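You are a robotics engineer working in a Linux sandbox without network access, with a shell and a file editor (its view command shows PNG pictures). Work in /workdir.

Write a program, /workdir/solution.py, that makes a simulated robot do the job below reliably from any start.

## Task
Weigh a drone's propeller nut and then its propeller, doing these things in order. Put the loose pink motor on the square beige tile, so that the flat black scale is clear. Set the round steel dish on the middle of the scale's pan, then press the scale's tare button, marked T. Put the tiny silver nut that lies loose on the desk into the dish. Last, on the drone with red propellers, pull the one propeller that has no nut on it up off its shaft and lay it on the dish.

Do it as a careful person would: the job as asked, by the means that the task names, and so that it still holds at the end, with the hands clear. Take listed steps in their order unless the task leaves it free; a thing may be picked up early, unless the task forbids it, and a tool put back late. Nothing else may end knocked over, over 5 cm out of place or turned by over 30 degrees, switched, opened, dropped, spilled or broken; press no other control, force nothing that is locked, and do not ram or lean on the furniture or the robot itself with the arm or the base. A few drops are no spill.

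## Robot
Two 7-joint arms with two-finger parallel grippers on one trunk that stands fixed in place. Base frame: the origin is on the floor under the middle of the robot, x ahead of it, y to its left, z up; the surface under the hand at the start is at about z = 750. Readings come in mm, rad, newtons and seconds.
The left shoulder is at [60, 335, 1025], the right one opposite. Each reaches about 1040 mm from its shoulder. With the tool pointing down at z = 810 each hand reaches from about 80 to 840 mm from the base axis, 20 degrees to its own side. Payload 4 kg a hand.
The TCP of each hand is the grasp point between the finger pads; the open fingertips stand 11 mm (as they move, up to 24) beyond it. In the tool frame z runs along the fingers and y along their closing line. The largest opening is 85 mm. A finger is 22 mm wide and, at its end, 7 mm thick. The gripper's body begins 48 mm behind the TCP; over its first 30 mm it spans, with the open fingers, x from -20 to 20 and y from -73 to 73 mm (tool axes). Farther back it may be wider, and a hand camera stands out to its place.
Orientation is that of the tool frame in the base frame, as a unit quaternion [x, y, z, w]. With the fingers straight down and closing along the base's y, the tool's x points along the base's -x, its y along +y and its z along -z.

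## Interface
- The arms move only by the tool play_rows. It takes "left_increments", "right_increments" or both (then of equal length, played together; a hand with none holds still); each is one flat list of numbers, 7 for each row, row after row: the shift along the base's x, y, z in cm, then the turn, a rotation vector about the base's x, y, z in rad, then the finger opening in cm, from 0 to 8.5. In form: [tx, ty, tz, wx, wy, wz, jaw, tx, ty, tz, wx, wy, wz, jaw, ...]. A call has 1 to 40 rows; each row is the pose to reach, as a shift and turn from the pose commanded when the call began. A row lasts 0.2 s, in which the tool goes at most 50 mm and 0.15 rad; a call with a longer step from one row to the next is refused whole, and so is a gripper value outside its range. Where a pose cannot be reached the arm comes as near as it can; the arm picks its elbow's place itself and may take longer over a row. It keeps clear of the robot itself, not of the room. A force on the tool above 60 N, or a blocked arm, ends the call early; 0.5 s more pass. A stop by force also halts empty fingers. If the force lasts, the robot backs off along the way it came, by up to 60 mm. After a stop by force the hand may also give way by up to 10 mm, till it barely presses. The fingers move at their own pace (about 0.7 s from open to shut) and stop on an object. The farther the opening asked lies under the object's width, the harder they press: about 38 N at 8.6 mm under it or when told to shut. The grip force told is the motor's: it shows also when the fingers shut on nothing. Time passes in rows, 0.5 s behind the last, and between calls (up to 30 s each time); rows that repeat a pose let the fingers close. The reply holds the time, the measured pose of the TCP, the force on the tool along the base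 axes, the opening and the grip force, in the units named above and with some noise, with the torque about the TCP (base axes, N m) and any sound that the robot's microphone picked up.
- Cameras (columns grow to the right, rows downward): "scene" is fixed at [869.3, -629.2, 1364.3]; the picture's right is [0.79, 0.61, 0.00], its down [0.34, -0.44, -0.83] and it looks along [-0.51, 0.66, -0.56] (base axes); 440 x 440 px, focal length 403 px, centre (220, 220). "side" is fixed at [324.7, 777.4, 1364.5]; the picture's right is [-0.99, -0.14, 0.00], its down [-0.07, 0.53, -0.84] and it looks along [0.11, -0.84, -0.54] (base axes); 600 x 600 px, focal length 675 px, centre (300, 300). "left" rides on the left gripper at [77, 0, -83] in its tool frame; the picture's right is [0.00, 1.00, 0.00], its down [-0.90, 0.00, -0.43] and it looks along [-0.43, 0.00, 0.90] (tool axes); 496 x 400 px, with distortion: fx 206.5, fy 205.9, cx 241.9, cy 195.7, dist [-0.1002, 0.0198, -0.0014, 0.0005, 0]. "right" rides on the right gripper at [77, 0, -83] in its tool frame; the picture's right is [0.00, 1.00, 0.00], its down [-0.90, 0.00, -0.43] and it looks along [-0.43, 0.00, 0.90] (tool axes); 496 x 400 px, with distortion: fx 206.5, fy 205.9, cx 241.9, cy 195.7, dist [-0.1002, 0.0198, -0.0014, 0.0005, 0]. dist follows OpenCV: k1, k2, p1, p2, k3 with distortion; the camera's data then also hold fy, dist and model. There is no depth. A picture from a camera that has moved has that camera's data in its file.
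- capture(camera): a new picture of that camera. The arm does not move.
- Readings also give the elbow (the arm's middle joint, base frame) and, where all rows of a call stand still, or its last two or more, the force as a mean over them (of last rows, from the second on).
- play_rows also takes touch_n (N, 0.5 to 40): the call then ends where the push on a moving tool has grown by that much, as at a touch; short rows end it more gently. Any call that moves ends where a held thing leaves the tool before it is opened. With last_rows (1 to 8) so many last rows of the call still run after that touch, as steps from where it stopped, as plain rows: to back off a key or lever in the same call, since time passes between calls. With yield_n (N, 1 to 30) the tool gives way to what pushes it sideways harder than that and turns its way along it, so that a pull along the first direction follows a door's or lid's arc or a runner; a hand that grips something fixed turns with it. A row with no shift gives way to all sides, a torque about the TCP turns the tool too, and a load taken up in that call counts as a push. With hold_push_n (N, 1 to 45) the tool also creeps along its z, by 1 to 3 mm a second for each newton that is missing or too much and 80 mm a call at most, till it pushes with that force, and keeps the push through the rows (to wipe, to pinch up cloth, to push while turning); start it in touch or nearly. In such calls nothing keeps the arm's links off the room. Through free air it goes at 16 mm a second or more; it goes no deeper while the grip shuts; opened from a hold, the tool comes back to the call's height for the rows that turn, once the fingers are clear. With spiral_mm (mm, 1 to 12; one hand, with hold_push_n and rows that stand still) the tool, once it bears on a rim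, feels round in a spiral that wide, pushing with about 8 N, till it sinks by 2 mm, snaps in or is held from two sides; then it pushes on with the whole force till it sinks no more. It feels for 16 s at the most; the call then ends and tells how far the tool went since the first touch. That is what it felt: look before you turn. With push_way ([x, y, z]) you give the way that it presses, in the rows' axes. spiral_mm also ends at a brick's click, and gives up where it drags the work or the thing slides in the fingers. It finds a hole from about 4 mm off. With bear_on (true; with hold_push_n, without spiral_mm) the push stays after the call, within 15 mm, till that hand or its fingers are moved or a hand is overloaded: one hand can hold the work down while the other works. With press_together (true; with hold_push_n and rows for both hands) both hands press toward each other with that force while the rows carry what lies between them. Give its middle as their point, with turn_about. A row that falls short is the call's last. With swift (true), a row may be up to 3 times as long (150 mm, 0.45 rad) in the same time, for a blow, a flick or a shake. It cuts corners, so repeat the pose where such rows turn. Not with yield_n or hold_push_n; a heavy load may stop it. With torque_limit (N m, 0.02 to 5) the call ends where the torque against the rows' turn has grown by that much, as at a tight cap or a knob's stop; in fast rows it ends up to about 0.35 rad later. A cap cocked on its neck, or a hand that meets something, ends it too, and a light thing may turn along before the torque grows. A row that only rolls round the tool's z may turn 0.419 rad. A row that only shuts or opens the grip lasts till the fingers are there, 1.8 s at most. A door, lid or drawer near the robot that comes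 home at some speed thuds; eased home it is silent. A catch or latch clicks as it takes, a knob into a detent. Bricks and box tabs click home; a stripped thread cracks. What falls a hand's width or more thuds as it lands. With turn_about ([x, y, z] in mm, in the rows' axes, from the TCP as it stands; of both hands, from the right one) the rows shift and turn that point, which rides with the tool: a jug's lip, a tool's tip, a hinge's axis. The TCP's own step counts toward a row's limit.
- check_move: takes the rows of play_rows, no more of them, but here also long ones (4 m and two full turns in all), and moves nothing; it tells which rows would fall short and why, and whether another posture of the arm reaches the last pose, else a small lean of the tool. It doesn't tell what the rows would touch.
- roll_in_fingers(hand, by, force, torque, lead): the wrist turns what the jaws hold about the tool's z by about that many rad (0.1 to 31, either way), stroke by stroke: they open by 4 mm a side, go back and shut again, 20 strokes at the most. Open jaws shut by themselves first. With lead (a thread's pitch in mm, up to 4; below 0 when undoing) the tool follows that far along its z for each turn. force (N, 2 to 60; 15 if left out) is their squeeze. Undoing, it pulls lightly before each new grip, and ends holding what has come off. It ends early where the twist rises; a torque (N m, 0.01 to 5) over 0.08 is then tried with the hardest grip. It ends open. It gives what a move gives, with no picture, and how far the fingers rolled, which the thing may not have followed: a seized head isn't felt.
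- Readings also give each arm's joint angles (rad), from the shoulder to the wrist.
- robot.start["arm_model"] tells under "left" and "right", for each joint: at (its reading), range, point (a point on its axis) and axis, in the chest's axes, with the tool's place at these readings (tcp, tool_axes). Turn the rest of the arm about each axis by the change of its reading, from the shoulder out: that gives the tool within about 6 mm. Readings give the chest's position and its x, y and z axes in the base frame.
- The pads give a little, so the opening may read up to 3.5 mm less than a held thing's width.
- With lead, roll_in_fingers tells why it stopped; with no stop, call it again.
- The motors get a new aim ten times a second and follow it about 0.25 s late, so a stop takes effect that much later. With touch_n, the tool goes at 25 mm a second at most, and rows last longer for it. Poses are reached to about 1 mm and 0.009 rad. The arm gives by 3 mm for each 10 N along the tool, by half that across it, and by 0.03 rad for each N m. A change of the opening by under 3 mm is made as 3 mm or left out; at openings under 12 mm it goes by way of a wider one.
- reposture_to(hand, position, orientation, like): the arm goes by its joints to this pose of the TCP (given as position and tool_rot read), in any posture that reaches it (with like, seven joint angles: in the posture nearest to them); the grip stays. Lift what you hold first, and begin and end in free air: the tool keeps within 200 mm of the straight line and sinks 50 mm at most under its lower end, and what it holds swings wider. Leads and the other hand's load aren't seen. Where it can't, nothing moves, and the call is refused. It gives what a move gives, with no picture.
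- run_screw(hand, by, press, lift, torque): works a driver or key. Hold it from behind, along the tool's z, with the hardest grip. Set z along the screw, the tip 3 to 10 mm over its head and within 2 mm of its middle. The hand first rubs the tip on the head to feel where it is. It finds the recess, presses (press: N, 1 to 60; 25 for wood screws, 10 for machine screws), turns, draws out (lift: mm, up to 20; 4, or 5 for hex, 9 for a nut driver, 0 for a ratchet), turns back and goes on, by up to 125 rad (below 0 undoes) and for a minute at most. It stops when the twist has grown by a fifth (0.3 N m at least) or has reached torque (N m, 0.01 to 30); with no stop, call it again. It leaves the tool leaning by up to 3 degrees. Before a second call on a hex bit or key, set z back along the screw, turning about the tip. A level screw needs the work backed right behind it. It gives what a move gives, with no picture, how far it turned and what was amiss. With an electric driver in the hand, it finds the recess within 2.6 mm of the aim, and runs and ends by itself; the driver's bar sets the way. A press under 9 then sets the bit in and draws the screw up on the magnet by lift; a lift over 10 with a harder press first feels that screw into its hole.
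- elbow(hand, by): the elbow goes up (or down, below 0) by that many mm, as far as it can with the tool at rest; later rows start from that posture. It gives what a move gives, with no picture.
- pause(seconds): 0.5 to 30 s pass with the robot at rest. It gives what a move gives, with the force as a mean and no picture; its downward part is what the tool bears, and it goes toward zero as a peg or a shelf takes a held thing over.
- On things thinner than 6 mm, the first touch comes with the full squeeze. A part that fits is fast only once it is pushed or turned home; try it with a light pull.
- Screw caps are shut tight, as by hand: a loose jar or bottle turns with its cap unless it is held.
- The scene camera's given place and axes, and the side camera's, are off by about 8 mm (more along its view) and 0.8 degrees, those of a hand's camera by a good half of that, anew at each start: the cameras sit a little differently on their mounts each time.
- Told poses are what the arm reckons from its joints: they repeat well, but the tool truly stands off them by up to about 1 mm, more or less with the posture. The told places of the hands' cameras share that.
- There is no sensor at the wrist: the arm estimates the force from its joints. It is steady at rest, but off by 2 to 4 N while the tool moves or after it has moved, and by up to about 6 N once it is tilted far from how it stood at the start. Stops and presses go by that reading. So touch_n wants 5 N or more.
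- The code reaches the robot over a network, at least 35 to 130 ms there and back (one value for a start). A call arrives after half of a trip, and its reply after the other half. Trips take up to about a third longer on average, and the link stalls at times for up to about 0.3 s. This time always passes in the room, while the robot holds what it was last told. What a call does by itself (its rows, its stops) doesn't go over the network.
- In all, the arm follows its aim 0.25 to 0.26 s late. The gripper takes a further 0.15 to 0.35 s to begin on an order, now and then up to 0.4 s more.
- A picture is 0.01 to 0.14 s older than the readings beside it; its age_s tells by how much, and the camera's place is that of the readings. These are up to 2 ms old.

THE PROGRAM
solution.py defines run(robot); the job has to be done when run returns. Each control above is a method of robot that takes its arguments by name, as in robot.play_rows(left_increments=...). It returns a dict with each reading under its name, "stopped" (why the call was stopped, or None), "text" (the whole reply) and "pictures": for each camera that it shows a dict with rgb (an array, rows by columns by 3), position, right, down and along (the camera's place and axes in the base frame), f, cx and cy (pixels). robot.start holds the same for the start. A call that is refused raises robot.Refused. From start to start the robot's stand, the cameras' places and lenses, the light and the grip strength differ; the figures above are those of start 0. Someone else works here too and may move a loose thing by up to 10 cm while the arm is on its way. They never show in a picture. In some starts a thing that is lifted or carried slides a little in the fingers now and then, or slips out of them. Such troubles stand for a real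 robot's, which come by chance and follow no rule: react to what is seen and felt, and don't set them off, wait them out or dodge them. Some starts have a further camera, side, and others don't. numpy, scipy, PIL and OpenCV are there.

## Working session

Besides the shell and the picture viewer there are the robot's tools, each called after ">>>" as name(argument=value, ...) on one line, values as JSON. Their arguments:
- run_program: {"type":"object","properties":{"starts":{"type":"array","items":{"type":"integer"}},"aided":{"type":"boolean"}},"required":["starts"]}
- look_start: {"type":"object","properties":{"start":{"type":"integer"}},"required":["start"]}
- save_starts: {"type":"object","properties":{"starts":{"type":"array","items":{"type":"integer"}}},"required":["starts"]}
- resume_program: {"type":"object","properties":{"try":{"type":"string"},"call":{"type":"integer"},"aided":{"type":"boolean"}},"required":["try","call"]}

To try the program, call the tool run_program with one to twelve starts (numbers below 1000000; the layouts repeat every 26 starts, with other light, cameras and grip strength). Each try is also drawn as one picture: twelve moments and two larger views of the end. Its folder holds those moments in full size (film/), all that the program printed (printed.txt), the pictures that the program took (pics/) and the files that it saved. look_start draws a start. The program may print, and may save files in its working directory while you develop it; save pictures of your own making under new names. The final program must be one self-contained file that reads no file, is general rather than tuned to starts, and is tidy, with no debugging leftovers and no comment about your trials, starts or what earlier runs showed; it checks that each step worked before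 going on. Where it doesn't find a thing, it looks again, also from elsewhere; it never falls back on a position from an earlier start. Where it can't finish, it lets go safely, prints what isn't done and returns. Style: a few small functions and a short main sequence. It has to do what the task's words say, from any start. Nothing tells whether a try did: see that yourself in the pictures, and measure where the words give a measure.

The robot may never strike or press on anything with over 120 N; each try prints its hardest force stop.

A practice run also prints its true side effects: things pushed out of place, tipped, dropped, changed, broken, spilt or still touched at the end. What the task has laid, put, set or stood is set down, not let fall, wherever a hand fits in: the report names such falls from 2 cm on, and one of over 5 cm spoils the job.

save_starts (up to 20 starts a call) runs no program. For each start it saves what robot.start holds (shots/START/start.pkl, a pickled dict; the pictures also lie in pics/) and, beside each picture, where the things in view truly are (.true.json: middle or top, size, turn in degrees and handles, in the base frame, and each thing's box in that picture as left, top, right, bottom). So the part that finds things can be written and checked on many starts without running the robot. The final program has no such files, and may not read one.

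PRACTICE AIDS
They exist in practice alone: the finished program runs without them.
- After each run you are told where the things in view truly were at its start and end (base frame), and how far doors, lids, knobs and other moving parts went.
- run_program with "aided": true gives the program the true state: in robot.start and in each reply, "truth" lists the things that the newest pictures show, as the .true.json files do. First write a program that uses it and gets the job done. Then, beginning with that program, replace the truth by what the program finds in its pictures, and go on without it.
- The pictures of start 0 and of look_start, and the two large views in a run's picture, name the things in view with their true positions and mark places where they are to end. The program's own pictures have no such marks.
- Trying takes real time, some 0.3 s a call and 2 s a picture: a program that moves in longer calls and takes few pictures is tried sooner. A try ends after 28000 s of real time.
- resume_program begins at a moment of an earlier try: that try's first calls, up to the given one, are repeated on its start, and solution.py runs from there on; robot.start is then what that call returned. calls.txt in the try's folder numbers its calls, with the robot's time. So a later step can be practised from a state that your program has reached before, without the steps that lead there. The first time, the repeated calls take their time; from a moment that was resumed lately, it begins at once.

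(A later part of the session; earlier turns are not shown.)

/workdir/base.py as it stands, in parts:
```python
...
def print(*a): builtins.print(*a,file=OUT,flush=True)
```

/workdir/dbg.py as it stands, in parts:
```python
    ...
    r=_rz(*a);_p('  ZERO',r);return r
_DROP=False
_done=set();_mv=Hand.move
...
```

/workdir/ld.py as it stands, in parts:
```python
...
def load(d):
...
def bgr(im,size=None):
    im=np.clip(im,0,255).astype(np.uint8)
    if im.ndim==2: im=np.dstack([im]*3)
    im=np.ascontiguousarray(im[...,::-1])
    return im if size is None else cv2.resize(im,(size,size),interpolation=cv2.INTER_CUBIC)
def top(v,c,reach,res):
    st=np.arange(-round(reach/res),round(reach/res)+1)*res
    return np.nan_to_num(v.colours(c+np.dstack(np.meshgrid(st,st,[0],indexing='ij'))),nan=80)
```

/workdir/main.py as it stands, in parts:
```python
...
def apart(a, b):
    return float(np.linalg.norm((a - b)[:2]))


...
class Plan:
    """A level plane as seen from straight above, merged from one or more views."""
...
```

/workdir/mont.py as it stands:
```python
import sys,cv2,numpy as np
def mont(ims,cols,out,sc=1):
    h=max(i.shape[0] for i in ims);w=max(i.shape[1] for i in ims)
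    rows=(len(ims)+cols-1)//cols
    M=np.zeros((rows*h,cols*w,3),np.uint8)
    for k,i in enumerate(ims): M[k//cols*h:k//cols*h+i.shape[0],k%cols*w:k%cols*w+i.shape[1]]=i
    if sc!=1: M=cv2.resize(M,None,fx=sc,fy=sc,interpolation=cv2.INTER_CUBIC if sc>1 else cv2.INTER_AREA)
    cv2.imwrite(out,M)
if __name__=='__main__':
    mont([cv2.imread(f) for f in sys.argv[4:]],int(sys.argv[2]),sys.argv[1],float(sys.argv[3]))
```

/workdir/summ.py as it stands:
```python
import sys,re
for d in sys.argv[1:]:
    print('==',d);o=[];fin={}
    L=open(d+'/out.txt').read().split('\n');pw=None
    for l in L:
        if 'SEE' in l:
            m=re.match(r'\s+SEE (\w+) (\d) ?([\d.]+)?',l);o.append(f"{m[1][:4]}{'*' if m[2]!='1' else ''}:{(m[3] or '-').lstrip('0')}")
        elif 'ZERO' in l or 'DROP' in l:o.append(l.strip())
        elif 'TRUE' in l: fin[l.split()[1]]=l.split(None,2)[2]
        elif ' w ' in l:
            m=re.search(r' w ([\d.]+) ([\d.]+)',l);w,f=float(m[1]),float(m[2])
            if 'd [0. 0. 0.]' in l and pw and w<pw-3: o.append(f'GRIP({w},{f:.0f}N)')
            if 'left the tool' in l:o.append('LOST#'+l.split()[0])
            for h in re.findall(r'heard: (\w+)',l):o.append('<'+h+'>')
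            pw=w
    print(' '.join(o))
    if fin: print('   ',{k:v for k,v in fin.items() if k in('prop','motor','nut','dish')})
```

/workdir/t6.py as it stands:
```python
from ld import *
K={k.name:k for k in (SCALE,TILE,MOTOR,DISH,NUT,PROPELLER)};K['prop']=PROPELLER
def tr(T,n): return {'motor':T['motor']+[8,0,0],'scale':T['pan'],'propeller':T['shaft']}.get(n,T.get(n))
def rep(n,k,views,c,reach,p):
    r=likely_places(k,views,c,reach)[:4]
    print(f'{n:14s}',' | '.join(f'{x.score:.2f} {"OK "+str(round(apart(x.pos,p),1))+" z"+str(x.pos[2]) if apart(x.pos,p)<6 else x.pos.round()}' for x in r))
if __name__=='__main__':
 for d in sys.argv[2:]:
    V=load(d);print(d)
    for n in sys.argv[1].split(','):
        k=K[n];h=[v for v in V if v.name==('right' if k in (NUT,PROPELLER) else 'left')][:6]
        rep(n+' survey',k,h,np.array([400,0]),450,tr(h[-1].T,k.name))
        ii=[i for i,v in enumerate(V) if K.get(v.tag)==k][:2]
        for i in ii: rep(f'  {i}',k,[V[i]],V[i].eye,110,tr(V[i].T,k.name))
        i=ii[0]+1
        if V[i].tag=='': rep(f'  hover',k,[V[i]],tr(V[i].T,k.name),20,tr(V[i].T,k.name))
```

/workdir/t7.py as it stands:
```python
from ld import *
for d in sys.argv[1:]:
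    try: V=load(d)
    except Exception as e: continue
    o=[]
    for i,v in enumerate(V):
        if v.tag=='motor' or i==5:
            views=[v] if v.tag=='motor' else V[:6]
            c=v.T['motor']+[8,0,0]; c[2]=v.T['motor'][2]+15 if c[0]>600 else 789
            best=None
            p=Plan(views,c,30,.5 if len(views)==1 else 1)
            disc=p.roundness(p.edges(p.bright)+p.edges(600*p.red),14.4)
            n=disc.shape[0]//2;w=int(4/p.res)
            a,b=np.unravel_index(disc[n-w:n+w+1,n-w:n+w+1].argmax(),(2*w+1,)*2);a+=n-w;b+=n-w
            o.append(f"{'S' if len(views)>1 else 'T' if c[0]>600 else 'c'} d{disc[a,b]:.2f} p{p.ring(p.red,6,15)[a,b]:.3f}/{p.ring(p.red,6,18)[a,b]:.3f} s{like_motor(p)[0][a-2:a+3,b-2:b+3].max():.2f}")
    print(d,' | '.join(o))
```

```bash
cd /workdir && sed -i 's/np.array(\[400,0\])/np.array([400,0,750.])/' t6.py && python summ.py runs/014_* && python t7.py runs/014_* && python - <<'E'
from ld import *
V=load('runs/014_start19')
ims=[]
for i,v in enumerate(V):
    if v.tag=='motor' and v.T['motor'][0]>600: ims.append(bgr(top(v,v.T['motor']+[8,0,15],50,.25),400))
    if v.tag=='nut' and v.T['nut'][1]>0: ims.append(bgr(top(v,v.T['nut'],50,.25),400))
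ims.append(bgr(top(V[-1],V[-1].T['nut']+[0,0,15],80,.25),400))
cv2.imwrite('v/a.png',np.hstack(ims))
E
python t6.py motor runs/011_start1[37] runs/013_start19 runs/011_start3
```

```text
== runs/014_start19
tile*:.68 tile:.90 moto*:1.00 moto:1.07 moto:1.04 GRIP(28.8,24N) tile:.89 moto:.66 scal*:.88 scal:1.31 dish*:.97 dish:.98 dish:.70 GRIP(6.0,23N) scal:1.19 dish:.99 scal:1.30 <click> scal:1.18 ZERO True dish:.99 nut*:.80 nut:.90 nut:.56 GRIP(9.6,20N) dish:.99 nut:.65 dish:.99 prop*:.52 prop:.89 prop:.84 GRIP(13.6,14N) <pop> dish:.96 prop:.95
    {'motor': '[790.0, -9.0, 762.0] -96.0 0', 'dish': '[450.0, 52.0, 780.0] -89.0 0', 'nut': '[450.0, 52.0, 779.0] -119.0 0', 'prop': '[443.0, 44.0, 793.0] -90.0 0'}
runs/014_start19 S d0.98 p-0.011/0.031 s1.00 | c d0.99 p0.021/0.052 s1.07 | c d0.95 p0.246/0.195 s1.04 | T d0.46 p0.029/0.016 s0.42
runs/011_start13
motor survey   0.98 OK 2.0 z789.0 | 0.46 [ 415. -236.  771.] | 0.47 [648. 209. 771.] | 0.29 [261.  29. 789.]
  7            1.03 OK 0.3 z789.0 | 0.22 [346.  -7. 789.] | 0.21 [336. 150. 789.]
  8            0.92 OK 1.1 z789.0
runs/011_start17
motor survey   1.01 OK 0.0 z789.0 | 0.42 [ 389. -251.  789.] | 0.43 [ 362. -268.  771.] | 0.29 [238.  15. 771.]
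  7            1.04 OK 0.2 z777.0 | 0.23 [297.  44. 789.]
  8            0.95 OK 1.1 z777.0
runs/013_start19
motor survey   0.97 OK 1.4 z789.0 | 0.49 [ 413. -235.  771.] | 0.29 [295.  60. 789.] | 0.34 [262. 120. 777.]
  7            1.09 OK 0.6 z789.0 | 0.22 [339.  -5. 777.]
  8            1.01 OK 1.2 z789.0 | 0.21 [565. -18. 789.]
runs/011_start3
motor survey   0.94 OK 1.0 z789.0 | 0.56 [ 364. -253.  771.] | 0.44 [ 367. -212.  789.] | 0.28 [546. -23. 771.]
  7            1.03 OK 0.5 z789.0 | 0.21 [356.  98. 777.]
  8            0.94 OK 1.1 z789.0
```

View /workdir/v/a.png

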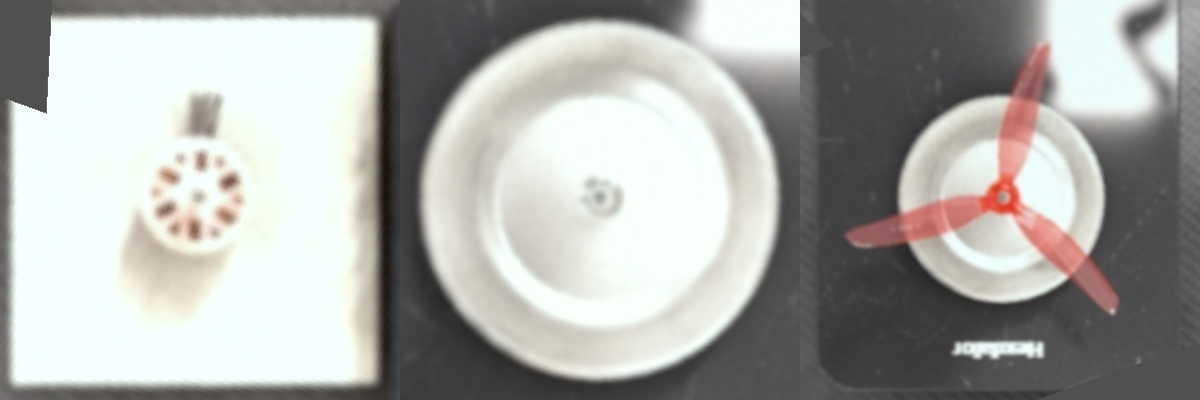

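```bash
cd /workdir && (cat main.py; sed 's/^_DROP=False/_DROP=True/' dbg.py) > solution.py && grep -n "_DROP=" solution.py
```

```text
554:_DROP=True
```

>>> run_program(starts=[18,20,21,22], aided=true)

```text
start 18: the program ran to its end; ended at 183 s after 93 calls; force stops 0; side effects: spare motor3 tipped; spare 2306 motor was let fall 2 cm into its place; picture: runs/015_start18/film.png
truly, at the start (base frame, mm): spare 2306 motor middle [390.0, 50.0, 774.0], turned -90.0 degrees; ceramic charging tile top [750.0, -10.0, 756.0], turned -90.0 degrees; parts dish middle [380.0, 240.0, 762.0], turned -90.0 degrees; kitchen scale pan top [398.0, 50.0, 768.0], turned -90.0 degrees; kitchen scale tare button middle [294.0, -5.0, 769.0], slid to -0.0 (shut 0.0, open 2.0); propeller nut middle [410.0, -100.0, 754.0], turned -90.0 degrees; nut dish top [380.0, 240.0, 757.0], turned -90.0 degrees; red drone nose starboard motor middle [365.0, -241.0, 776.0], turned to 0.0 degrees (shut 0.0, open 360.0); propeller nut middle [497.0, -263.0, 794.0], turned -90.0 degrees; red tail starboard propeller middle [494.0, -251.0, 786.0], turned -90.0 degrees; red drone tail starboard motor middle [497.0, -263.0, 776.0], turned to -0.3 degrees (shut 0.0, open 360.0); red drone nose strap tab middle [426.0, -303.0, 796.0], turned to -0.0 degrees (shut 0.0, open 70.0); red drone power socket middle [515.0, -351.0, 807.0], turned to 8.0 degrees (shut -15.0, open 45.0); tied strap bundle middle [481.0, -203.0, 770.0], turned -88.0 degrees; second speaker middle [678.0, -150.0, 837.0], turned -86.0 degrees; red drone nose battery strap middle [422.0, -328.0, 790.0], slid to -0.0 (shut -3.0, open 3.0)
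truly, at the end (base frame, mm): spare 2306 motor middle [665.0, 25.0, 760.0], turned 145.0 degrees; ceramic charging tile top [750.0, -10.0, 756.0], turned -90.0 degrees; parts dish middle [380.0, 240.0, 762.0], turned -90.0 degrees; kitchen scale pan top [398.0, 50.0, 768.0], turned -90.0 degrees; kitchen scale tare button middle [294.0, -5.0, 769.0], slid to -0.0 (shut 0.0, open 2.0); propeller nut middle [410.0, -100.0, 754.0], turned -90.0 degrees; nut dish top [380.0, 240.0, 757.0], turned -90.0 degrees; red drone nose starboard motor middle [365.0, -241.0, 776.0], turned to 0.0 degrees (shut 0.0, open 360.0); red drone tail strap tab middle [457.0, -385.0, 797.0], turned to -0.0 degrees (shut 0.0, open 70.0); propeller nut middle [336.0, -419.0, 793.0], turned -89.0 degrees; propeller nut middle [373.0, -474.0, 795.0], turned -90.0 degrees; red drone tail battery strap middle [461.0, -360.0, 792.0], slid to -0.0 (shut -3.0, open 3.0); propeller nut middle [468.0, -441.0, 793.0], turned -90.0 degrees; red drone nose battery strap middle [422.0, -328.0, 790.0], slid to -0.0 (shut -3.0, open 3.0); red nose port propeller middle [340.0, -431.0, 786.0], turned -89.0 degrees; amber nose starboard propeller middle [377.0, -462.0, 788.0], turned -90.0 degrees
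truly, parts that move: kitchen scale tare button slides from 0 (shut) to 2 (open) mm: -0 at the start, -0 to -0 on the way, -0 at the end; red drone nose starboard motor turns from 0 (shut) to 360 (open) degrees: 0 at the start, 0 to 0 on the way, 0 at the end; red drone tail starboard motor turns from 0 (shut) to 360 (open) degrees: -0.3 at the start, -0.3 to -0.3 on the way, -0.3 at the end; red drone nose strap tab turns from 0 (shut) to 70 (open) degrees: -0 at the start, -0 to -0 on the way, -0 at the end; red drone power socket turns from -15 (shut) to 45 (open) degrees: 8 at the start, 8 to 8 on the way, 8 at the end; red drone nose battery strap slides from -3 (shut) to 3 (open) mm: -0 at the start, -0 to -0 on the way, -0 at the end; red drone tail strap tab turns from 0 (shut) to 70 (open) degrees: -0 at the start, -0 to -0 on the way, -0 at the end; red drone tail battery strap slides from -3 (shut) to 3 (open) mm: -0 at the start, -0 to -0 on the way, -0 at the end
Not done: motor on the tile, dish on the scale, tare, nut in the dish, propeller on the dish (the motor was not found).

start 20: the program ran to its end; ended at 210 s after 113 calls; force stops 0; side effects: spare motor3 tipped; picture: runs/015_start20/film.png
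truly, at the start (base frame, mm): spare 2306 motor middle [390.0, 100.0, 774.0], turned -90.0 degrees; ceramic charging tile top [750.0, 40.0, 756.0], turned -90.0 degrees; parts dish middle [380.0, 290.0, 762.0], turned -90.0 degrees; kitchen scale pan top [398.0, 100.0, 768.0], turned -90.0 degrees; kitchen scale tare button middle [294.0, 45.0, 769.0], slid to -0.0 (shut 0.0, open 2.0); propeller nut middle [410.0, -50.0, 754.0], turned -90.0 degrees; nut dish top [380.0, 290.0, 757.0], turned -90.0 degrees; red drone nose starboard motor middle [365.0, -191.0, 776.0], turned to 0.0 degrees (shut 0.0, open 360.0); propeller nut middle [497.0, -213.0, 794.0], turned -90.0 degrees; yellow battery middle [545.0, 200.0, 768.0], turned -90.0 degrees; red tail starboard propeller middle [494.0, -201.0, 786.0], turned -90.0 degrees; red drone power socket middle [515.0, -301.0, 807.0], turned to 8.0 degrees (shut -15.0, open 45.0); red drone tail starboard motor middle [497.0, -213.0, 776.0], turned to -0.3 degrees (shut 0.0, open 360.0); battery checker middle [565.0, 300.0, 766.0], turned 0.0 degrees; red drone nose strap tab middle [427.0, -253.0, 796.0], turned to -0.0 degrees (shut 0.0, open 70.0); tied strap bundle middle [481.0, -153.0, 770.0], turned -88.0 degrees
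truly, at the end (base frame, mm): spare 2306 motor middle [629.0, 52.0, 760.0], turned -4.0 degrees; ceramic charging tile top [750.0, 40.0, 756.0], turned -90.0 degrees; parts dish middle [380.0, 290.0, 762.0], turned -90.0 degrees; kitchen scale pan top [398.0, 100.0, 768.0], turned -90.0 degrees; kitchen scale tare button middle [294.0, 45.0, 769.0], slid to -0.0 (shut 0.0, open 2.0); propeller nut middle [410.0, -50.0, 754.0], turned -90.0 degrees; nut dish top [380.0, 290.0, 757.0], turned -90.0 degrees; red drone nose starboard motor middle [365.0, -191.0, 776.0], turned to 0.0 degrees (shut 0.0, open 360.0); propeller nut middle [373.0, -424.0, 795.0], turned -90.0 degrees; amber nose starboard propeller middle [377.0, -412.0, 788.0], turned -90.0 degrees; propeller nut middle [468.0, -391.0, 793.0], turned -90.0 degrees; propeller nut middle [336.0, -369.0, 793.0], turned -89.0 degrees; amber drone nose strap tab middle [434.0, -507.0, 810.0], turned to -0.0 degrees (shut 0.0, open 70.0); red drone tail strap tab middle [457.0, -335.0, 797.0], turned to -0.0 degrees (shut 0.0, open 70.0); red tail port propeller middle [464.0, -379.0, 786.0], turned -90.0 degrees; red nose port propeller middle [340.0, -381.0, 786.0], turned -89.0 degrees
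truly, parts that move: kitchen scale tare button slides from 0 (shut) to 2 (open) mm: -0 at the start, -0 to -0 on the way, -0 at the end; red drone nose starboard motor turns from 0 (shut) to 360 (open) degrees: 0 at the start, 0 to 0 on the way, 0 at the end; red drone power socket turns from -15 (shut) to 45 (open) degrees: 8 at the start, 8 to 8 on the way, 8 at the end; red drone tail starboard motor turns from 0 (shut) to 360 (open) degrees: -0.3 at the start, -0.3 to -0.3 on the way, -0.3 at the end; red drone nose strap tab turns from 0 (shut) to 70 (open) degrees: -0 at the start, -0 to -0 on the way, -0 at the end; amber drone nose strap tab turns from 0 (shut) to 70 (open) degrees: -0 at the start, -0 to -0 on the way, -0 at the end; red drone tail strap tab turns from 0 (shut) to 70 (open) degrees: -0 at the start, -0 to -0 on the way, -0 at the end; spare 2306 motor bell turns from 0 (shut) to 360 (open) degrees: 0 at the start, 0 to 15.2 on the way, 7 at the end
Not done: motor on the tile, dish on the scale, tare, nut in the dish, propeller on the dish (the motor was not found).

start 21: the program ran to its end; ended at 182 s after 95 calls; force stops 0; side effects: spare motor3 tipped; picture: runs/015_start21/film.png
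truly, at the start (base frame, mm): spare 2306 motor middle [440.0, 50.0, 774.0], turned -90.0 degrees; ceramic charging tile top [800.0, -10.0, 756.0], turned -90.0 degrees; parts dish middle [430.0, 240.0, 762.0], turned -90.0 degrees; kitchen scale pan top [448.0, 50.0, 768.0], turned -90.0 degrees; kitchen scale tare button middle [344.0, -5.0, 769.0], slid to -0.0 (shut 0.0, open 2.0); propeller nut middle [460.0, -100.0, 754.0], turned -90.0 degrees; nut dish top [430.0, 240.0, 757.0], turned -90.0 degrees; red drone nose starboard motor middle [415.0, -241.0, 776.0], turned to 0.0 degrees (shut 0.0, open 360.0); propeller nut middle [547.0, -263.0, 794.0], turned -90.0 degrees; red drone nose strap tab middle [476.0, -303.0, 796.0], turned to -0.0 degrees (shut 0.0, open 70.0); red tail starboard propeller middle [544.0, -251.0, 786.0], turned -90.0 degrees; red nose starboard propeller middle [408.0, -250.0, 786.0], turned -90.0 degrees; red drone tail starboard motor middle [547.0, -263.0, 776.0], turned to -0.3 degrees (shut 0.0, open 360.0); tied strap bundle middle [531.0, -203.0, 770.0], turned -88.0 degrees; red drone nose battery strap middle [472.0, -328.0, 790.0], slid to -0.0 (shut -3.0, open 3.0); red drone power socket middle [565.0, -351.0, 807.0], turned to 8.0 degrees (shut -15.0, open 45.0)
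truly, at the end (base frame, mm): spare 2306 motor middle [724.0, 60.0, 760.0], turned 97.0 degrees; ceramic charging tile top [800.0, -10.0, 756.0], turned -90.0 degrees; parts dish middle [430.0, 240.0, 762.0], turned -90.0 degrees; kitchen scale pan top [448.0, 50.0, 768.0], turned -90.0 degrees; kitchen scale tare button middle [344.0, -5.0, 769.0], slid to -0.0 (shut 0.0, open 2.0); propeller nut middle [460.0, -100.0, 754.0], turned -90.0 degrees; nut dish top [430.0, 240.0, 757.0], turned -90.0 degrees; red drone nose starboard motor middle [415.0, -241.0, 776.0], turned to 0.0 degrees (shut 0.0, open 360.0); propeller nut middle [386.0, -419.0, 793.0], turned -89.0 degrees; red nose port propeller middle [390.0, -431.0, 786.0], turned -89.0 degrees; propeller nut middle [423.0, -474.0, 795.0], turned -90.0 degrees; amber nose starboard propeller middle [427.0, -462.0, 788.0], turned -90.0 degrees; red drone nose port motor middle [386.0, -419.0, 775.0], turned to 0.3 degrees (shut 0.0, open 360.0); red drone tail strap tab middle [507.0, -385.0, 797.0], turned to -0.0 degrees (shut 0.0, open 70.0); red drone nose battery strap middle [472.0, -328.0, 790.0], slid to -0.0 (shut -3.0, open 3.0); red drone nose strap tab middle [476.0, -303.0, 796.0], turned to -0.0 degrees (shut 0.0, open 70.0)
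truly, parts that move: kitchen scale tare button slides from 0 (shut) to 2 (open) mm: -0 at the start, -0 to -0 on the way, -0 at the end; red drone nose starboard motor turns from 0 (shut) to 360 (open) degrees: 0 at the start, 0 to 0 on the way, 0 at the end; red drone nose strap tab turns from 0 (shut) to 70 (open) degrees: -0 at the start, -0 to -0 on the way, -0 at the end; red drone tail starboard motor turns from 0 (shut) to 360 (open) degrees: -0.3 at the start, -0.3 to -0.3 on the way, -0.3 at the end; red drone nose battery strap slides from -3 (shut) to 3 (open) mm: -0 at the start, -0 to -0 on the way, -0 at the end; red drone power socket turns from -15 (shut) to 45 (open) degrees: 8 at the start, 8 to 8 on the way, 8 at the end; spare 2306 motor bell turns from 0 (shut) to 360 (open) degrees: 0 at the start, -9 to 0 on the way, -9 at the end; red drone nose port motor turns from 0 (shut) to 360 (open) degrees: 0.3 at the start, 0.3 to 0.3 on the way, 0.3 at the end
Not done: motor on the tile, dish on the scale, tare, nut in the dish, propeller on the dish (the motor was not found).

start 22: the program ran to its end; ended at 182 s after 95 calls; force stops 0; side effects: spare motor3 tipped; spare 2306 motor was let fall 3 cm into its place; picture: runs/015_start22/film.png
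truly, at the start (base frame, mm): spare 2306 motor middle [390.0, 100.0, 774.0], turned -90.0 degrees; ceramic charging tile top [750.0, 40.0, 756.0], turned -90.0 degrees; parts dish middle [380.0, 290.0, 762.0], turned -90.0 degrees; kitchen scale pan top [398.0, 100.0, 768.0], turned -90.0 degrees; kitchen scale tare button middle [294.0, 45.0, 769.0], slid to -0.0 (shut 0.0, open 2.0); propeller nut middle [410.0, -50.0, 754.0], turned -90.0 degrees; nut dish top [380.0, 290.0, 757.0], turned -90.0 degrees; red drone nose starboard motor middle [365.0, -191.0, 776.0], turned to 0.0 degrees (shut 0.0, open 360.0); radio pitch stick middle [626.0, 414.0, 814.0], turned to -0.0 degrees (shut -25.0, open 25.0); battery checker middle [565.0, 300.0, 766.0], turned 0.0 degrees; yellow battery middle [545.0, 200.0, 768.0], turned -90.0 degrees; propeller nut middle [497.0, -213.0, 794.0], turned -90.0 degrees; radio roll gimbal middle [626.0, 414.0, 788.0], turned to 0.0 degrees (shut -25.0, open 25.0); red drone nose strap tab middle [427.0, -253.0, 796.0], turned to -0.0 degrees (shut 0.0, open 70.0); red nose starboard propeller middle [358.0, -200.0, 786.0], turned -90.0 degrees; red tail starboard propeller middle [494.0, -201.0, 786.0], turned -90.0 degrees
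truly, at the end (base frame, mm): spare 2306 motor middle [577.0, 29.0, 760.0], turned -48.0 degrees; ceramic charging tile top [750.0, 40.0, 756.0], turned -90.0 degrees; parts dish middle [380.0, 290.0, 762.0], turned -90.0 degrees; kitchen scale pan top [398.0, 100.0, 768.0], turned -90.0 degrees; kitchen scale tare button middle [294.0, 45.0, 769.0], slid to -0.0 (shut 0.0, open 2.0); nut dish top [380.0, 290.0, 757.0], turned -90.0 degrees; red drone nose starboard motor middle [365.0, -191.0, 776.0], turned to 0.0 degrees (shut 0.0, open 360.0); propeller nut middle [373.0, -424.0, 795.0], turned -90.0 degrees; amber nose starboard propeller middle [377.0, -412.0, 788.0], turned -90.0 degrees; propeller nut middle [468.0, -391.0, 793.0], turned -90.0 degrees; propeller nut middle [336.0, -369.0, 793.0], turned -89.0 degrees; amber drone nose strap tab middle [434.0, -507.0, 810.0], turned to -0.0 degrees (shut 0.0, open 70.0); red drone tail strap tab middle [457.0, -335.0, 797.0], turned to -0.0 degrees (shut 0.0, open 70.0); red tail port propeller middle [464.0, -379.0, 786.0], turned -90.0 degrees; red nose port propeller middle [340.0, -381.0, 786.0], turned -89.0 degrees; amber drone nose starboard motor middle [373.0, -424.0, 776.0], turned to -0.1 degrees (shut 0.0, open 360.0)
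truly, parts that move: kitchen scale tare button slides from 0 (shut) to 2 (open) mm: -0 at the start, -0 to -0 on the way, -0 at the end; red drone nose starboard motor turns from 0 (shut) to 360 (open) degrees: 0 at the start, 0 to 0 on the way, 0 at the end; radio pitch stick turns from -25 (shut) to 25 (open) degrees: -0 at the start, -0 to -0 on the way, -0 at the end; radio roll gimbal turns from -25 (shut) to 25 (open) degrees: 0 at the start, 0 to 0 on the way, 0 at the end; red drone nose strap tab turns from 0 (shut) to 70 (open) degrees: -0 at the start, -0 to -0 on the way, -0 at the end; amber drone nose strap tab turns from 0 (shut) to 70 (open) degrees: -0 at the start, -0 to -0 on the way, -0 at the end; red drone tail strap tab turns from 0 (shut) to 70 (open) degrees: -0 at the start, -0 to -0 on the way, -0 at the end; spare 2306 motor bell turns from 0 (shut) to 360 (open) degrees: 0 at the start, 0 to 1.3 on the way, 1.3 at the end
Not done: motor on the tile, dish on the scale, tare, nut in the dish, propeller on the dish (the motor was not found).
```

```bash
cd /workdir && for d in runs/015_*; do echo $d; grep -A8 DROPTEST $d/out.txt | cut -c1-200; grep "TRUE motor" $d/out.txt | tail -1; done; python - <<'E'
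from ld import *
ims=[]
for d in sorted(glob.glob('runs/015_*')):
    V=load(d)
    c=V[-1].T['motor']
    W=sorted(V[9:],key=lambda v:np.linalg.norm(v.eye-c))[:1]+sorted(V[9:],key=lambda v:apart(v.eye,c))[:1]
    ims.append(np.vstack([bgr(top(v,c,50,.25),350) for v in W]))
cv2.imwrite('v/a.png',np.hstack(ims))
E
grep -l "left the tool" runs/*/out.txt; ls -d runs/* | wc -l
```

```text
runs/015_start18
  DROPTEST 11 15
  30 l 58.2 [738.6, -7.8, 814.0] d [351.5 -61.2  -0.4] w 40.5 0.1 Fz 0.0
      TRUE motor [665.0, 25.0, 760.0] 145.0 76
      TRUE tile [750.0, -10.0, 753.0] -90.0 0
  31 l 59.8 [738.2, -7.7, 814.8] d [0. 0. 0.] w 20.5 0.0 Fz -0.7
      TRUE tile [750.0, -10.0, 756.0] -90.0 None
      TRUE tile [750.0, -10.0, 753.0] -90.0 0
  32 l 61.6 [738.2, -7.7, 814.8] d [0. 0. 0.] w 48.4 0.1 Fz -0.7
      TRUE tile [750.0, -10.0, 756.0] -90.0 None
      TRUE motor [665.0, 25.0, 760.0] 145.0 76
runs/015_start20
  DROPTEST 7 13
  46 l 82.5 [690.3, 43.3, 815.2] d [266.   -1.2   0.1] w 41.6 0.0 Fz -1.7
      TRUE motor [629.0, 52.0, 760.0] -4.0 77
      TRUE tile [750.0, 40.0, 753.0] -90.0 0
  47 l 84.3 [690.6, 43.9, 815.3] d [0. 0. 0.] w 19.6 0.1 Fz -2.1
      TRUE tile [750.0, 40.0, 756.0] -90.0 None
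      TRUE tile [750.0, 40.0, 753.0] -90.0 0
  48 l 85.8 [690.6, 43.9, 815.3] d [0. 0. 0.] w 48.4 0.0 Fz -2.1
      TRUE tile [750.0, 40.0, 756.0] -90.0 None
      TRUE motor [629.0, 52.0, 760.0] -4.0 77
runs/015_start21
  DROPTEST 8 15
  30 l 58.0 [718.9, 3.9, 814.5] d [280.9 -48.3   0.2] w 41.0 0.1 Fz -2.4
      TRUE motor [708.0, -10.0, 785.0] -142.0 164
      TRUE tile [800.0, -10.0, 753.0] -90.0 0
  31 l 59.5 [718.7, 4.0, 814.8] d [0. 0. 0.] w 20.2 0.0 Fz -2.6
      TRUE motor [713.0, -3.0, 785.0] -142.0 158
      TRUE tile [800.0, -10.0, 756.0] -90.0 None
      TRUE tile [800.0, -10.0, 753.0] -90.0 0
  32 l 61.3 [718.7, 4.0, 814.8] d [0. 0. 0.] w 47.9 0.1 Fz -2.7
      TRUE motor [724.0, 60.0, 760.0] 97.0 76
runs/015_start22
  DROPTEST 7 15
  30 l 60.4 [645.3, 60.1, 814.9] d [257.9 -44.5   0.1] w 41.2 0.0 Fz -0.3
      TRUE motor [577.0, 29.0, 760.0] -50.0 76
  31 l 62.0 [645.8, 60.2, 815.4] d [0. 0. 0.] w 20.5 0.1 Fz 0.6
      TRUE motor [577.0, 29.0, 760.0] -48.0 76
      TRUE tile [750.0, 40.0, 753.0] -90.0 0
  32 l 63.6 [645.8, 60.2, 815.4] d [0. 0. 0.] w 48.4 0.0 Fz 0.6
      TRUE tile [750.0, 40.0, 756.0] -90.0 None
      TRUE tile [750.0, 40.0, 753.0] -90.0 0
      TRUE motor [577.0, 29.0, 760.0] -48.0 76
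runs/008_start7/out.txt
runs/010_start3/out.txt
37
```

View /workdir/v/a.png

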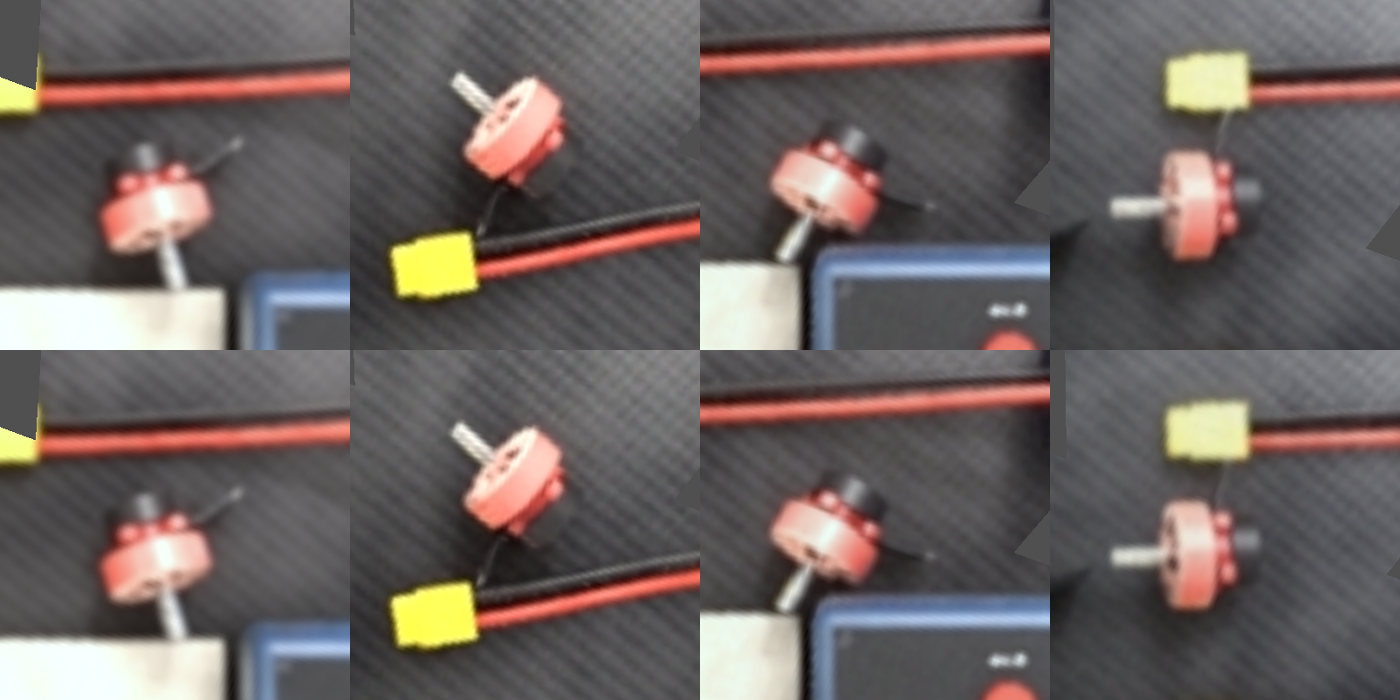

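```bash
cd /workdir && grep -B6 -A8 "left the tool" runs/008_start7/out.txt runs/010_start3/out.txt | cut -c1-220; python summ.py runs/010_* runs/011_* runs/015_start20 | cut -c1-700
```

```text
runs/008_start7/out.txt-right t 80.8 to [ 405.22 -238.92  818.69] err [-0.62 -0.48 -1.19] w 21.9 0.0 F [0.1 0.3 2. ] None []
runs/008_start7/out.txt-right t 82.1 to [ 405.22 -238.92  806.69] err [0.38 0.52 0.21] w 21.9 0.1 F [0.  0.6 2.2] None []
runs/008_start7/out.txt-right t 83.7 to [ 405.6 -238.4  806.9] err [0.  0.  0.1] w 13.5 31.7 F [-0.2  0.6  2.1] None []
runs/008_start7/out.txt-    TRUE {'name': 'red nose starboard propeller', 'centre': [409.0, -249.0, 786.0], 'yaw': -93.0, 'tilt': 1, 'foot_top_z': [781.0, 791.0]}
runs/008_start7/out.txt-right t 85.5 to [ 405.6 -238.4  837. ] err [-0.1 -0.6  0. ] w 13.5 31.4 F [-0.8  0.4  0.6] None ['heard: pop']
runs/008_start7/out.txt-    TRUE {'name': 'red nose starboard propeller', 'centre': [409.0, -250.0, 816.0], 'yaw': -93.0, 'tilt': 1, 'foot_top_z': [811.0, 821.0]}
runs/008_start7/out.txt:right t 87.7 to [438.22  52.08 832.19] err [ 0.08  0.22 -0.19] w 3.9 0.0 F [-0.1  0.5 -0.1] stopped in row 8 (right hand): the held thing left the tool; the commanded pose is now the measured one 
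runs/008_start7/out.txt-    TRUE {'name': 'red nose starboard propeller', 'centre': [575.0, -52.0, 754.0], 'yaw': -44.0, 'tilt': 0, 'foot_top_z': [750.0, 758.0]}
runs/008_start7/out.txt-right t 89.9 to [438.22  52.08 816.19] err [-0.22  0.22 -0.49] w 3.9 0.0 F [0.  1.  0.3] None []
runs/008_start7/out.txt-    TRUE {'name': 'red nose starboard propeller', 'centre': [575.0, -52.0, 754.0], 'yaw': -44.0, 'tilt': 0, 'foot_top_z': [750.0, 758.0]}
runs/008_start7/out.txt-right t 92.2 to [438.22  52.08 808.19] err [-0.12  0.02  0.41] w 3.9 0.1 F [0.1 1.3 0.3] None []
runs/008_start7/out.txt-    TRUE {'name': 'parts dish', 'centre': [447.0, 52.0, 780.0], 'yaw': -85.0, 'tilt': 0, 'foot_top_z': [768.0, 792.0]}
runs/008_start7/out.txt-    TRUE {'name': 'red nose starboard propeller', 'centre': [575.0, -52.0, 754.0], 'yaw': -44.0, 'tilt': 0, 'foot_top_z': [750.0, 758.0]}
runs/008_start7/out.txt-right t 93.8 to [438.1  52.1 808.6] err [-0.1  0.  -0.1] w 21.9 0.1 F [-0.6  1.1  0.7] None []
runs/008_start7/out.txt-right t 95.5 to [438.   52.1 888.5] err [ 0.6 -0.5  0.3] w 21.9 0.0 F [-0.4  0.1  1.2] None []
--
runs/010_start3/out.txt-  look 8 [415.2  41.6 929.8]
runs/010_start3/out.txt-  27 l 57.1 [387.6, 53.3, 792.0] d [  0.1  -0.4 -62.2] w 48.3 0.1 Fz 0.3 stopped in row 24 (left hand): the force on the tool changed by as much as 
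runs/010_start3/out.txt-  28 l 58.0 [388.1, 53.9, 800.8] d [ 0.1 -0.   9. ] w 48.3 0.0 Fz 0.5
runs/010_start3/out.txt-  29 l 59.8 [388.2, 54.1, 801.0] d [0. 0. 0.] w 28.9 31.3 Fz 0.9
runs/010_start3/out.txt-  30 l 61.1 [387.4, 54.0, 814.7] d [-0.1 -0.1 14.2] w 28.9 31.7 Fz -0.3
runs/010_start3/out.txt-      TRUE motor [389.0, 51.0, 788.0] -89.0 0
runs/010_start3/out.txt:  31 l 64.1 [664.2, 6.2, 815.3] d [352.  -60.1   0.5] w 20.4 0.1 Fz 0.9 stopped in row 12 (left hand): the held thing left the tool; the commanded 
runs/010_start3/out.txt-      TRUE motor [597.0, 16.0, 756.0] -96.0 0
runs/010_start3/out.txt-      TRUE tile [750.0, -10.0, 753.0] -90.0 0
runs/010_start3/out.txt-  32 l 65.9 [664.4, 6.5, 815.3] d [0. 0. 0.] w 48.3 0.0 Fz 1.5
runs/010_start3/out.txt-      TRUE tile [750.0, -10.0, 756.0] -90.0 None
runs/010_start3/out.txt-      TRUE tile [750.0, -10.0, 753.0] -90.0 0
runs/010_start3/out.txt-  33 l 67.5 [663.7, 6.1, 875.8] d [ 0.  0. 60.] w 48.3 0.0 Fz 0.8
runs/010_start3/out.txt-      TRUE tile [750.0, -10.0, 756.0] -90.0 None
runs/010_start3/out.txt-      TRUE tile [750.0, -10.0, 753.0] -90.0 0
== runs/010_start0
tile*:.85 tile:.85 moto*:.96 moto:.98 GRIP(28.8,29N) tile:.86 moto:.63 scal*:.80 scal:1.06 dish*:.92 dish:.96 GRIP(5.5,36N) scal:1.04 dish:.98 scal:.92 <click> scal:.99 ZERO True dish:.95 nut*:.85 nut:.81 GRIP(9.7,26N) dish:.96 nut:.73 nut:.65 nut:.67 GRIP(3.5,0N) dish:.96 nut:.66 GRIP(3.5,0N) dish:.96 nut:.67 GRIP(3.5,0N) dish:.96 nut:.65 GRIP(2.9,0N) dish:.96 nut:.67 GRIP(2.4,0N) dish:.96 nut:.68
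    {'motor': '[741.0, -10.0, 762.0] -90.0 0', 'dish': '[399.0, 53.0, 780.0] -87.0 0', 'nut': '[400.0, 54.0, 779.0] -89.0 0', 'prop': '[358.0, -250.0, 786.0] -90.0 0'}
== runs/010_start3
tile*:.88 tile:.88 moto*:.97 moto:.98 GRIP(28.9,31N) LOST#31 tile:.87 moto:.97 moto:.99 GRIP(28.6,39N) tile:.88 moto:.67 scal*:.87 scal:1.00 dish*:.92 dish:.95 GRIP(6.1,43N) scal:1.08 dish:.97 scal:.99 <click> scal:1.04 ZERO True dish:.96 nut*:.89 nut:.89 GRIP(9.5,31N) dish:.93 nut:.74 nut:.68 nut:.66 GRIP(2.0,0N) dish:.93 nut:.67 GRIP(2.4,0N) dish:.94 nut:.65 GRIP(2.7,0N) dish:.94 nut:.66 GRIP(4.1,0N) dish:.94 nut:.66 GRIP(2.7,0N) dish:.94 nut:.65
    {'motor': '[743.0, -9.0, 762.0] -97.0 0', 'dish': '[398.0, 51.0, 780.0] -89.0 0', 'nut': '[398.0, 51.0, 779.0] -90.0 0', 'prop': '[358.0, -250.0, 786.0] -90.0 0'}
== runs/010_start7
tile*:.83 tile:.85 moto*:.96 moto:.98 GRIP(28.8,37N) tile:.84 moto:.73 scal*:.83 scal:.96 dish*:.94 dish:.96 GRIP(6.0,37N) scal:.94 dish:.98 scal:.95 <click> scal:.99 ZERO True dish:.97 nut*:.80 nut:.89 GRIP(9.6,25N) dish:.97 nut:.77 nut:.66 nut:.64 GRIP(2.4,0N) dish:.98 nut:.66 GRIP(3.3,0N) dish:.98 nut:.63 GRIP(2.7,0N) dish:.97 nut:.62 GRIP(2.4,0N) dish:.97 nut:.63 GRIP(2.4,0N) dish:.97 nut:.64
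    {'motor': '[791.0, -10.0, 762.0] -95.0 0', 'dish': '[449.0, 53.0, 780.0] -90.0 0', 'nut': '[449.0, 52.0, 779.0] -90.0 0', 'prop': '[408.0, -250.0, 786.0] -90.0 0'}
== runs/011_start12
tile*:.87 tile:.90 moto*:.98 moto:.99 moto:.97 GRIP(28.7,36N) tile:.89 moto:.76 scal*:1.01 scal:1.53 dish*:.97 dish:.98 dish:.73 GRIP(5.9,36N) scal:1.27 dish:.99 scal:1.32 <click> scal:1.44 ZERO True dish:.99 nut*:.80 nut:.81 nut:.60 GRIP(2.8,0N) dish:.99 nut:.47 nut*:.64 nut:.87 nut:.59 GRIP(9.4,26N) dish:.99 nut:.56 dish:.99 prop*:.62 prop:1.00 prop:.89 GRIP(13.6,12N) <pop> dish:.94 prop:1.11
    {'motor': '[748.0, -12.0, 762.0] -91.0 0', 'dish': '[399.0, 52.0, 780.0] -89.0 0', 'nut': '[397.0, 53.0, 779.0] -110.0 0', 'prop': '[391.0, 45.0, 793.0] -90.0 0'}
== runs/011_start13
tile*:.85 tile:.89 moto*:.97 moto:.98 moto:.97 GRIP(28.8,41N) tile:.89 moto:.54 scal*:.81 scal:1.10 dish*:.97 dish:.97 dish:.73 GRIP(5.9,40N) scal:1.14 dish:.99 scal:1.22 <click> scal:1.23 ZERO True dish:.98 nut*:.75 nut:.84 nut:.61 GRIP(9.5,37N) dish:.97 nut:.66 dish:.97 prop*:.74 prop:.99 prop:1.02 prop:.84 GRIP(13.7,23N) <pop> dish:.91 prop:1.03
    {'motor': '[790.0, -10.0, 762.0] -97.0 0', 'dish': '[448.0, 53.0, 780.0] -89.0 0', 'nut': '[448.0, 52.0, 779.0] -90.0 0', 'prop': '[440.0, 44.0, 793.0] -90.0 0'}
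== runs/011_start14
tile*:.83 tile:.85 moto*:.98 moto:.99 moto:.95 GRIP(28.9,25N) tile:.87 moto:.87 scal*:.88 scal:.98 dish*:.93 dish:.97 dish:.74 GRIP(5.9,25N) scal:.90 dish:.98 scal:1.06 <click> scal:.96 ZERO True dish:.95 nut*:.65 nut:.81 nut:.54 GRIP(9.8,16N) dish:.96 nut:.51 dish:.95 prop*:.64 prop:.97 prop:.77 GRIP(13.7,17N) <pop> dish:.87 prop:1.04
    {'motor': '[741.0, 39.0, 762.0] -91.0 0', 'dish': '[398.0, 103.0, 780.0] -88.0 0', 'nut': '[398.0, 103.0, 779.0] -89.0 0', 'prop': '[390.0, 94.0, 793.0] -91.0 0'}
== runs/011_start15
tile*:.86 tile:.85 moto*:.97 moto:.99 moto:.96 GRIP(28.8,43N) tile:.85 moto:.70 scal*:.85 scal:1.15 dish*:.96 dish:.95 dish:.75 GRIP(5.9,42N) scal:1.03 dish:.98 scal:1.04 <click> scal:1.20 ZERO True dish:.99 nut*:.77 nut:.85 nut:.58 GRIP(9.5,29N) dish:.97 nut:.65 dish:.98 prop*:.58 prop:1.00 prop:.84 GRIP(13.7,26N) <pop> dish:.92 prop:1.05
    {'motor': '[740.0, -12.0, 762.0] -91.0 0', 'dish': '[398.0, 53.0, 780.0] -91.0 0', 'nut': '[398.0, 53.0, 779.0] -90.0 0', 'prop': '[386.0, 43.0, 794.0] -90.0 1'}
== runs/011_start16
tile*:.89 tile:.88 moto*:.98 moto:.98 moto:.96 GRIP(28.9,32N) tile:.86 moto:.80 scal*:.92 scal:1.21 dish*:.97 dish:.96 dish:.74 GRIP(0.0,26N) scal:1.30 dish:.98 dish:.96 dish:.74 GRIP(6.3,31N) scal:1.03 dish:.99 scal:1.29 <click> scal:1.09 ZERO True dish:.99 nut*:.78 nut:.85 nut:.58 GRIP(9.6,23N) dish:.99 nut:.63 dish:.99 prop*:.69 prop:.95 prop:.85 GRIP(13.7,16N) <pop> dish:.95 prop:1.06
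    {'motor': '[793.0, -11.0, 762.0] -90.0 0', 'dish': '[450.0, 51.0, 780.0] -109.0 0', 'nut': '[450.0, 51.0, 779.0] -90.0 0', 'prop': '[442.0, 42.0, 793.0] -90.0 0'}
== runs/011_start17
tile*:.87 tile:.89 moto*:.74 moto:.84 moto:.97 GRIP(28.8,36N) tile:.89 moto:.47 moto*:.54 moto:.58 scal*:.99 scal:1.37 dish*:.98 dish:.98 dish:.74 GRIP(6.1,36N) scal:1.22 dish:.99 scal:1.26 <click> scal:1.24 ZERO True dish:.99 nut*:.68 nut:.85 nut:.62 GRIP(9.6,23N) dish:.99 nut:.62 dish:.99 prop*:.78 prop:1.01 prop:.87 GRIP(13.4,18N) <pop> dish:.95 prop:1.06
    {'motor': '[740.0, 39.0, 762.0] -90.0 0', 'dish': '[399.0, 102.0, 780.0] -90.0 0', 'nut': '[399.0, 102.0, 779.0] -90.0 0', 'prop': '[391.0, 94.0, 793.0] -88.0 0'}
== runs/011_start3
tile*:.84 tile:.89 moto*:.98 moto:.98 moto:.96 GRIP(28.9,31N) tile:.87 moto:.78 scal*:.92 scal:1.19 dish*:.95 dish:.97 dish:.75 GRIP(6.1,42N) scal:1.12 dish:.99 scal:1.01 <click> scal:1.22 ZERO True dish:.96 nut*:.79 nut:.82 nut:- dish:.97 nut:.70 nut:.82 nut:.58 GRIP(8.8,34N) dish:.96 nut:.67 dish:.98 prop*:.52 prop:.99 prop:.82 GRIP(13.6,17N) <pop> dish:.90 prop:1.00
    {'motor': '[742.0, -11.0, 762.0] -90.0 0', 'dish': '[399.0, 53.0, 780.0] -88.0 0', 'nut': '[399.0, 55.0, 779.0] -120.0 0', 'prop': '[391.0, 45.0, 793.0] -89.0 0'}
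== runs/011_start7
tile*:.83 tile:.83 moto*:.98 moto:.99 moto:.96 GRIP(28.8,37N) tile:.84 moto:.88 scal*:.79 scal:1.01 dish*:.97 dish:.98 dish:.75 GRIP(6.0,37N) scal:.92 dish:.99 scal:.82 <click> scal:.97 ZERO True dish:.99 nut*:.72 nut:.82 nut:.62 GRIP(9.6,24N) dish:.99 nut:.55 dish:.99 prop*:.59 prop:.92 prop:.81 GRIP(13.5,22N) <pop> dish:.94 prop:1.05
    {'motor': '[791.0, -10.0, 762.0] -97.0 0', 'dish': '[447.0, 52.0, 780.0] -87.0 0', 'nut': '[447.0, 51.0, 779.0] -91.0 0', 'prop': '[441.0, 44.0, 793.0] -90.0 0'}
== runs/015_start20
tile*:.87 tile:.85 moto*:1.04 moto:1.02 moto:- tile:.87 moto:1.00 moto:1.04 moto:.93 GRIP(29.2,35N) DROPTEST 7 13 GRIP(19.6,0N) tile:.87 moto:.36 moto*:.38 moto:.37 moto:.44 moto:.27 moto:.37 moto*:.33 moto:.38 moto:.40 moto:.35 moto:.42
    {'motor': '[629.0, 52.0, 760.0] -4.0 77', 'dish': '[380.0, 290.0, 762.0] -90.0 0', 'nut': '[410.0, -50.0, 754.0] -90.0 0'}
```

```bash
cd /workdir && python - <<'E'
import pickle
s=pickle.load(open('shots/0/start.pkl','rb'))
m=s['arm_model']['left']
print(m.keys() if hasattr(m,'keys') else type(m))
print([j['range'] for j in m['joints']] if 'joints' in m else m)
E
python - <<'E'
from ld import *
ims=[]
for d in sorted(glob.glob('runs/015_*')):
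    V=load(d)
    c=V[-1].T['motor']+[0,0,6]
    v=sorted(V[9:],key=lambda v:apart(v.eye,c))[0]
    sv=[w for w in V if w.tag==''][-6:]
    p=Plan([v],c,60,.5);q=Plan(sv,c,60,1)
    print(d,v.eye-c,p.red[112:128:4,112:128:4].round(2).tolist(),p.bright[112:128:4,112:128:4].round().tolist())
    ims.append(np.vstack([bgr(x,300) for x in (p.red*400,p.bright,q.red*400,q.bright)]))
cv2.imwrite('v/a.png',np.hstack(ims))
E
```

```text
dict_keys(['at', 'range', 'point', 'axis', 'slides', 'tcp', 'tool_axes'])
{'at': [-0.03403, 0.22393, -0.52255, 1.52175, 0.11153, 1.42558, 2.64819], 'range': [[-3.05433, 3.05433], [-2.19911, 2.19911], [-3.05433, 3.05433], [0.03491, 2.53073], [-3.05433, 3.05433], [-2.04204, 2.04204], [-3.05433, 3.05433]], 'point': [[60.0, 330.0, -128.4], [59.8, 335.4, 0.0], [106.3, 343.3, 205.1], [150.1, 339.3, 411.0], [328.8, 235.9, 381.5], [421.0, 186.0, 366.2], [420.8, 185.7, 198.8]], 'axis': [[0.0, 0.0, -1.0], [-0.034, 0.9994, 0.0], [0.222, 0.0075, 0.975], [0.4569, 0.8826, -0.1108], [0.8712, -0.4692, -0.1445], [0.474, 0.8805, -0.0008], [-0.0002, -0.0007, -1.0]], 'slides': [False, False, False, False, False, False, False], 'tcp': [420.8, 185.6, 56.7], 'tool_axes': [[-1.0, 0.0005, 0.0002], [0.0005, 1.0, -0.0007], [-0.0002, -0.0007, -1.0]]}
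runs/015_start18 [  1.7  -4.9 233. ] [[0.10999999940395355, 0.23000000417232513, 0.23999999463558197, 0.1899999976158142], [0.3400000035762787, 0.3799999952316284, 0.25999999046325684, 0.25], [0.47999998927116394, 0.4399999976158142, 0.25999999046325684, 0.27000001072883606], [0.36000001430511475, 0.3700000047683716, 0.30000001192092896, 0.28999999165534973]] [[95.0, 70.0, 81.0, 82.0], [96.0, 108.0, 173.0, 151.0], [117.0, 147.0, 197.0, 176.0], [164.0, 163.0, 172.0, 157.0]]
runs/015_start20 [-10.7  -3.1 220. ] [[0.4000000059604645, 0.4300000071525574, 0.5600000023841858, 0.5400000214576721], [0.49000000953674316, 0.5699999928474426, 0.5299999713897705, 0.46000000834465027], [0.4699999988079071, 0.4699999988079071, 0.44999998807907104, 0.25999999046325684], [0.41999998688697815, 0.38999998569488525, 0.33000001311302185, 0.11999999731779099]] [[179.0, 151.0, 98.0, 98.0], [124.0, 94.0, 88.0, 66.0], [107.0, 124.0, 80.0, 60.0], [61.0, 99.0, 61.0, 61.0]]
runs/015_start21 [ -0.8 -11.2 230.4] [[0.25999999046325684, 0.15000000596046448, 0.05999999865889549, 0.05999999865889549], [0.5400000214576721, 0.36000001430511475, 0.23999999463558197, 0.07000000029802322], [0.5099999904632568, 0.30000001192092896, 0.33000001311302185, 0.17000000178813934], [0.46000000834465027, 0.3400000035762787, 0.3799999952316284, 0.23999999463558197]] [[66.0, 55.0, 47.0, 48.0], [62.0, 57.0, 42.0, 60.0], [102.0, 166.0, 98.0, 70.0], [126.0, 167.0, 127.0, 81.0]]
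runs/015_start22 [ 10.4  -2.  231. ] [[0.2199999988079071, 0.23999999463558197, 0.20999999344348907, 0.15000000596046448], [0.25, 0.27000001072883606, 0.23000000417232513, 0.23000000417232513], [0.2199999988079071, 0.3199999928474426, 0.28999999165534973, 0.27000001072883606], [0.1599999964237213, 0.4000000059604645, 0.44999998807907104, 0.28999999165534973]] [[107.0, 102.0, 101.0, 80.0], [162.0, 165.0, 175.0, 97.0], [193.0, 164.0, 170.0, 95.0], [205.0, 127.0, 113.0, 93.0]]
```

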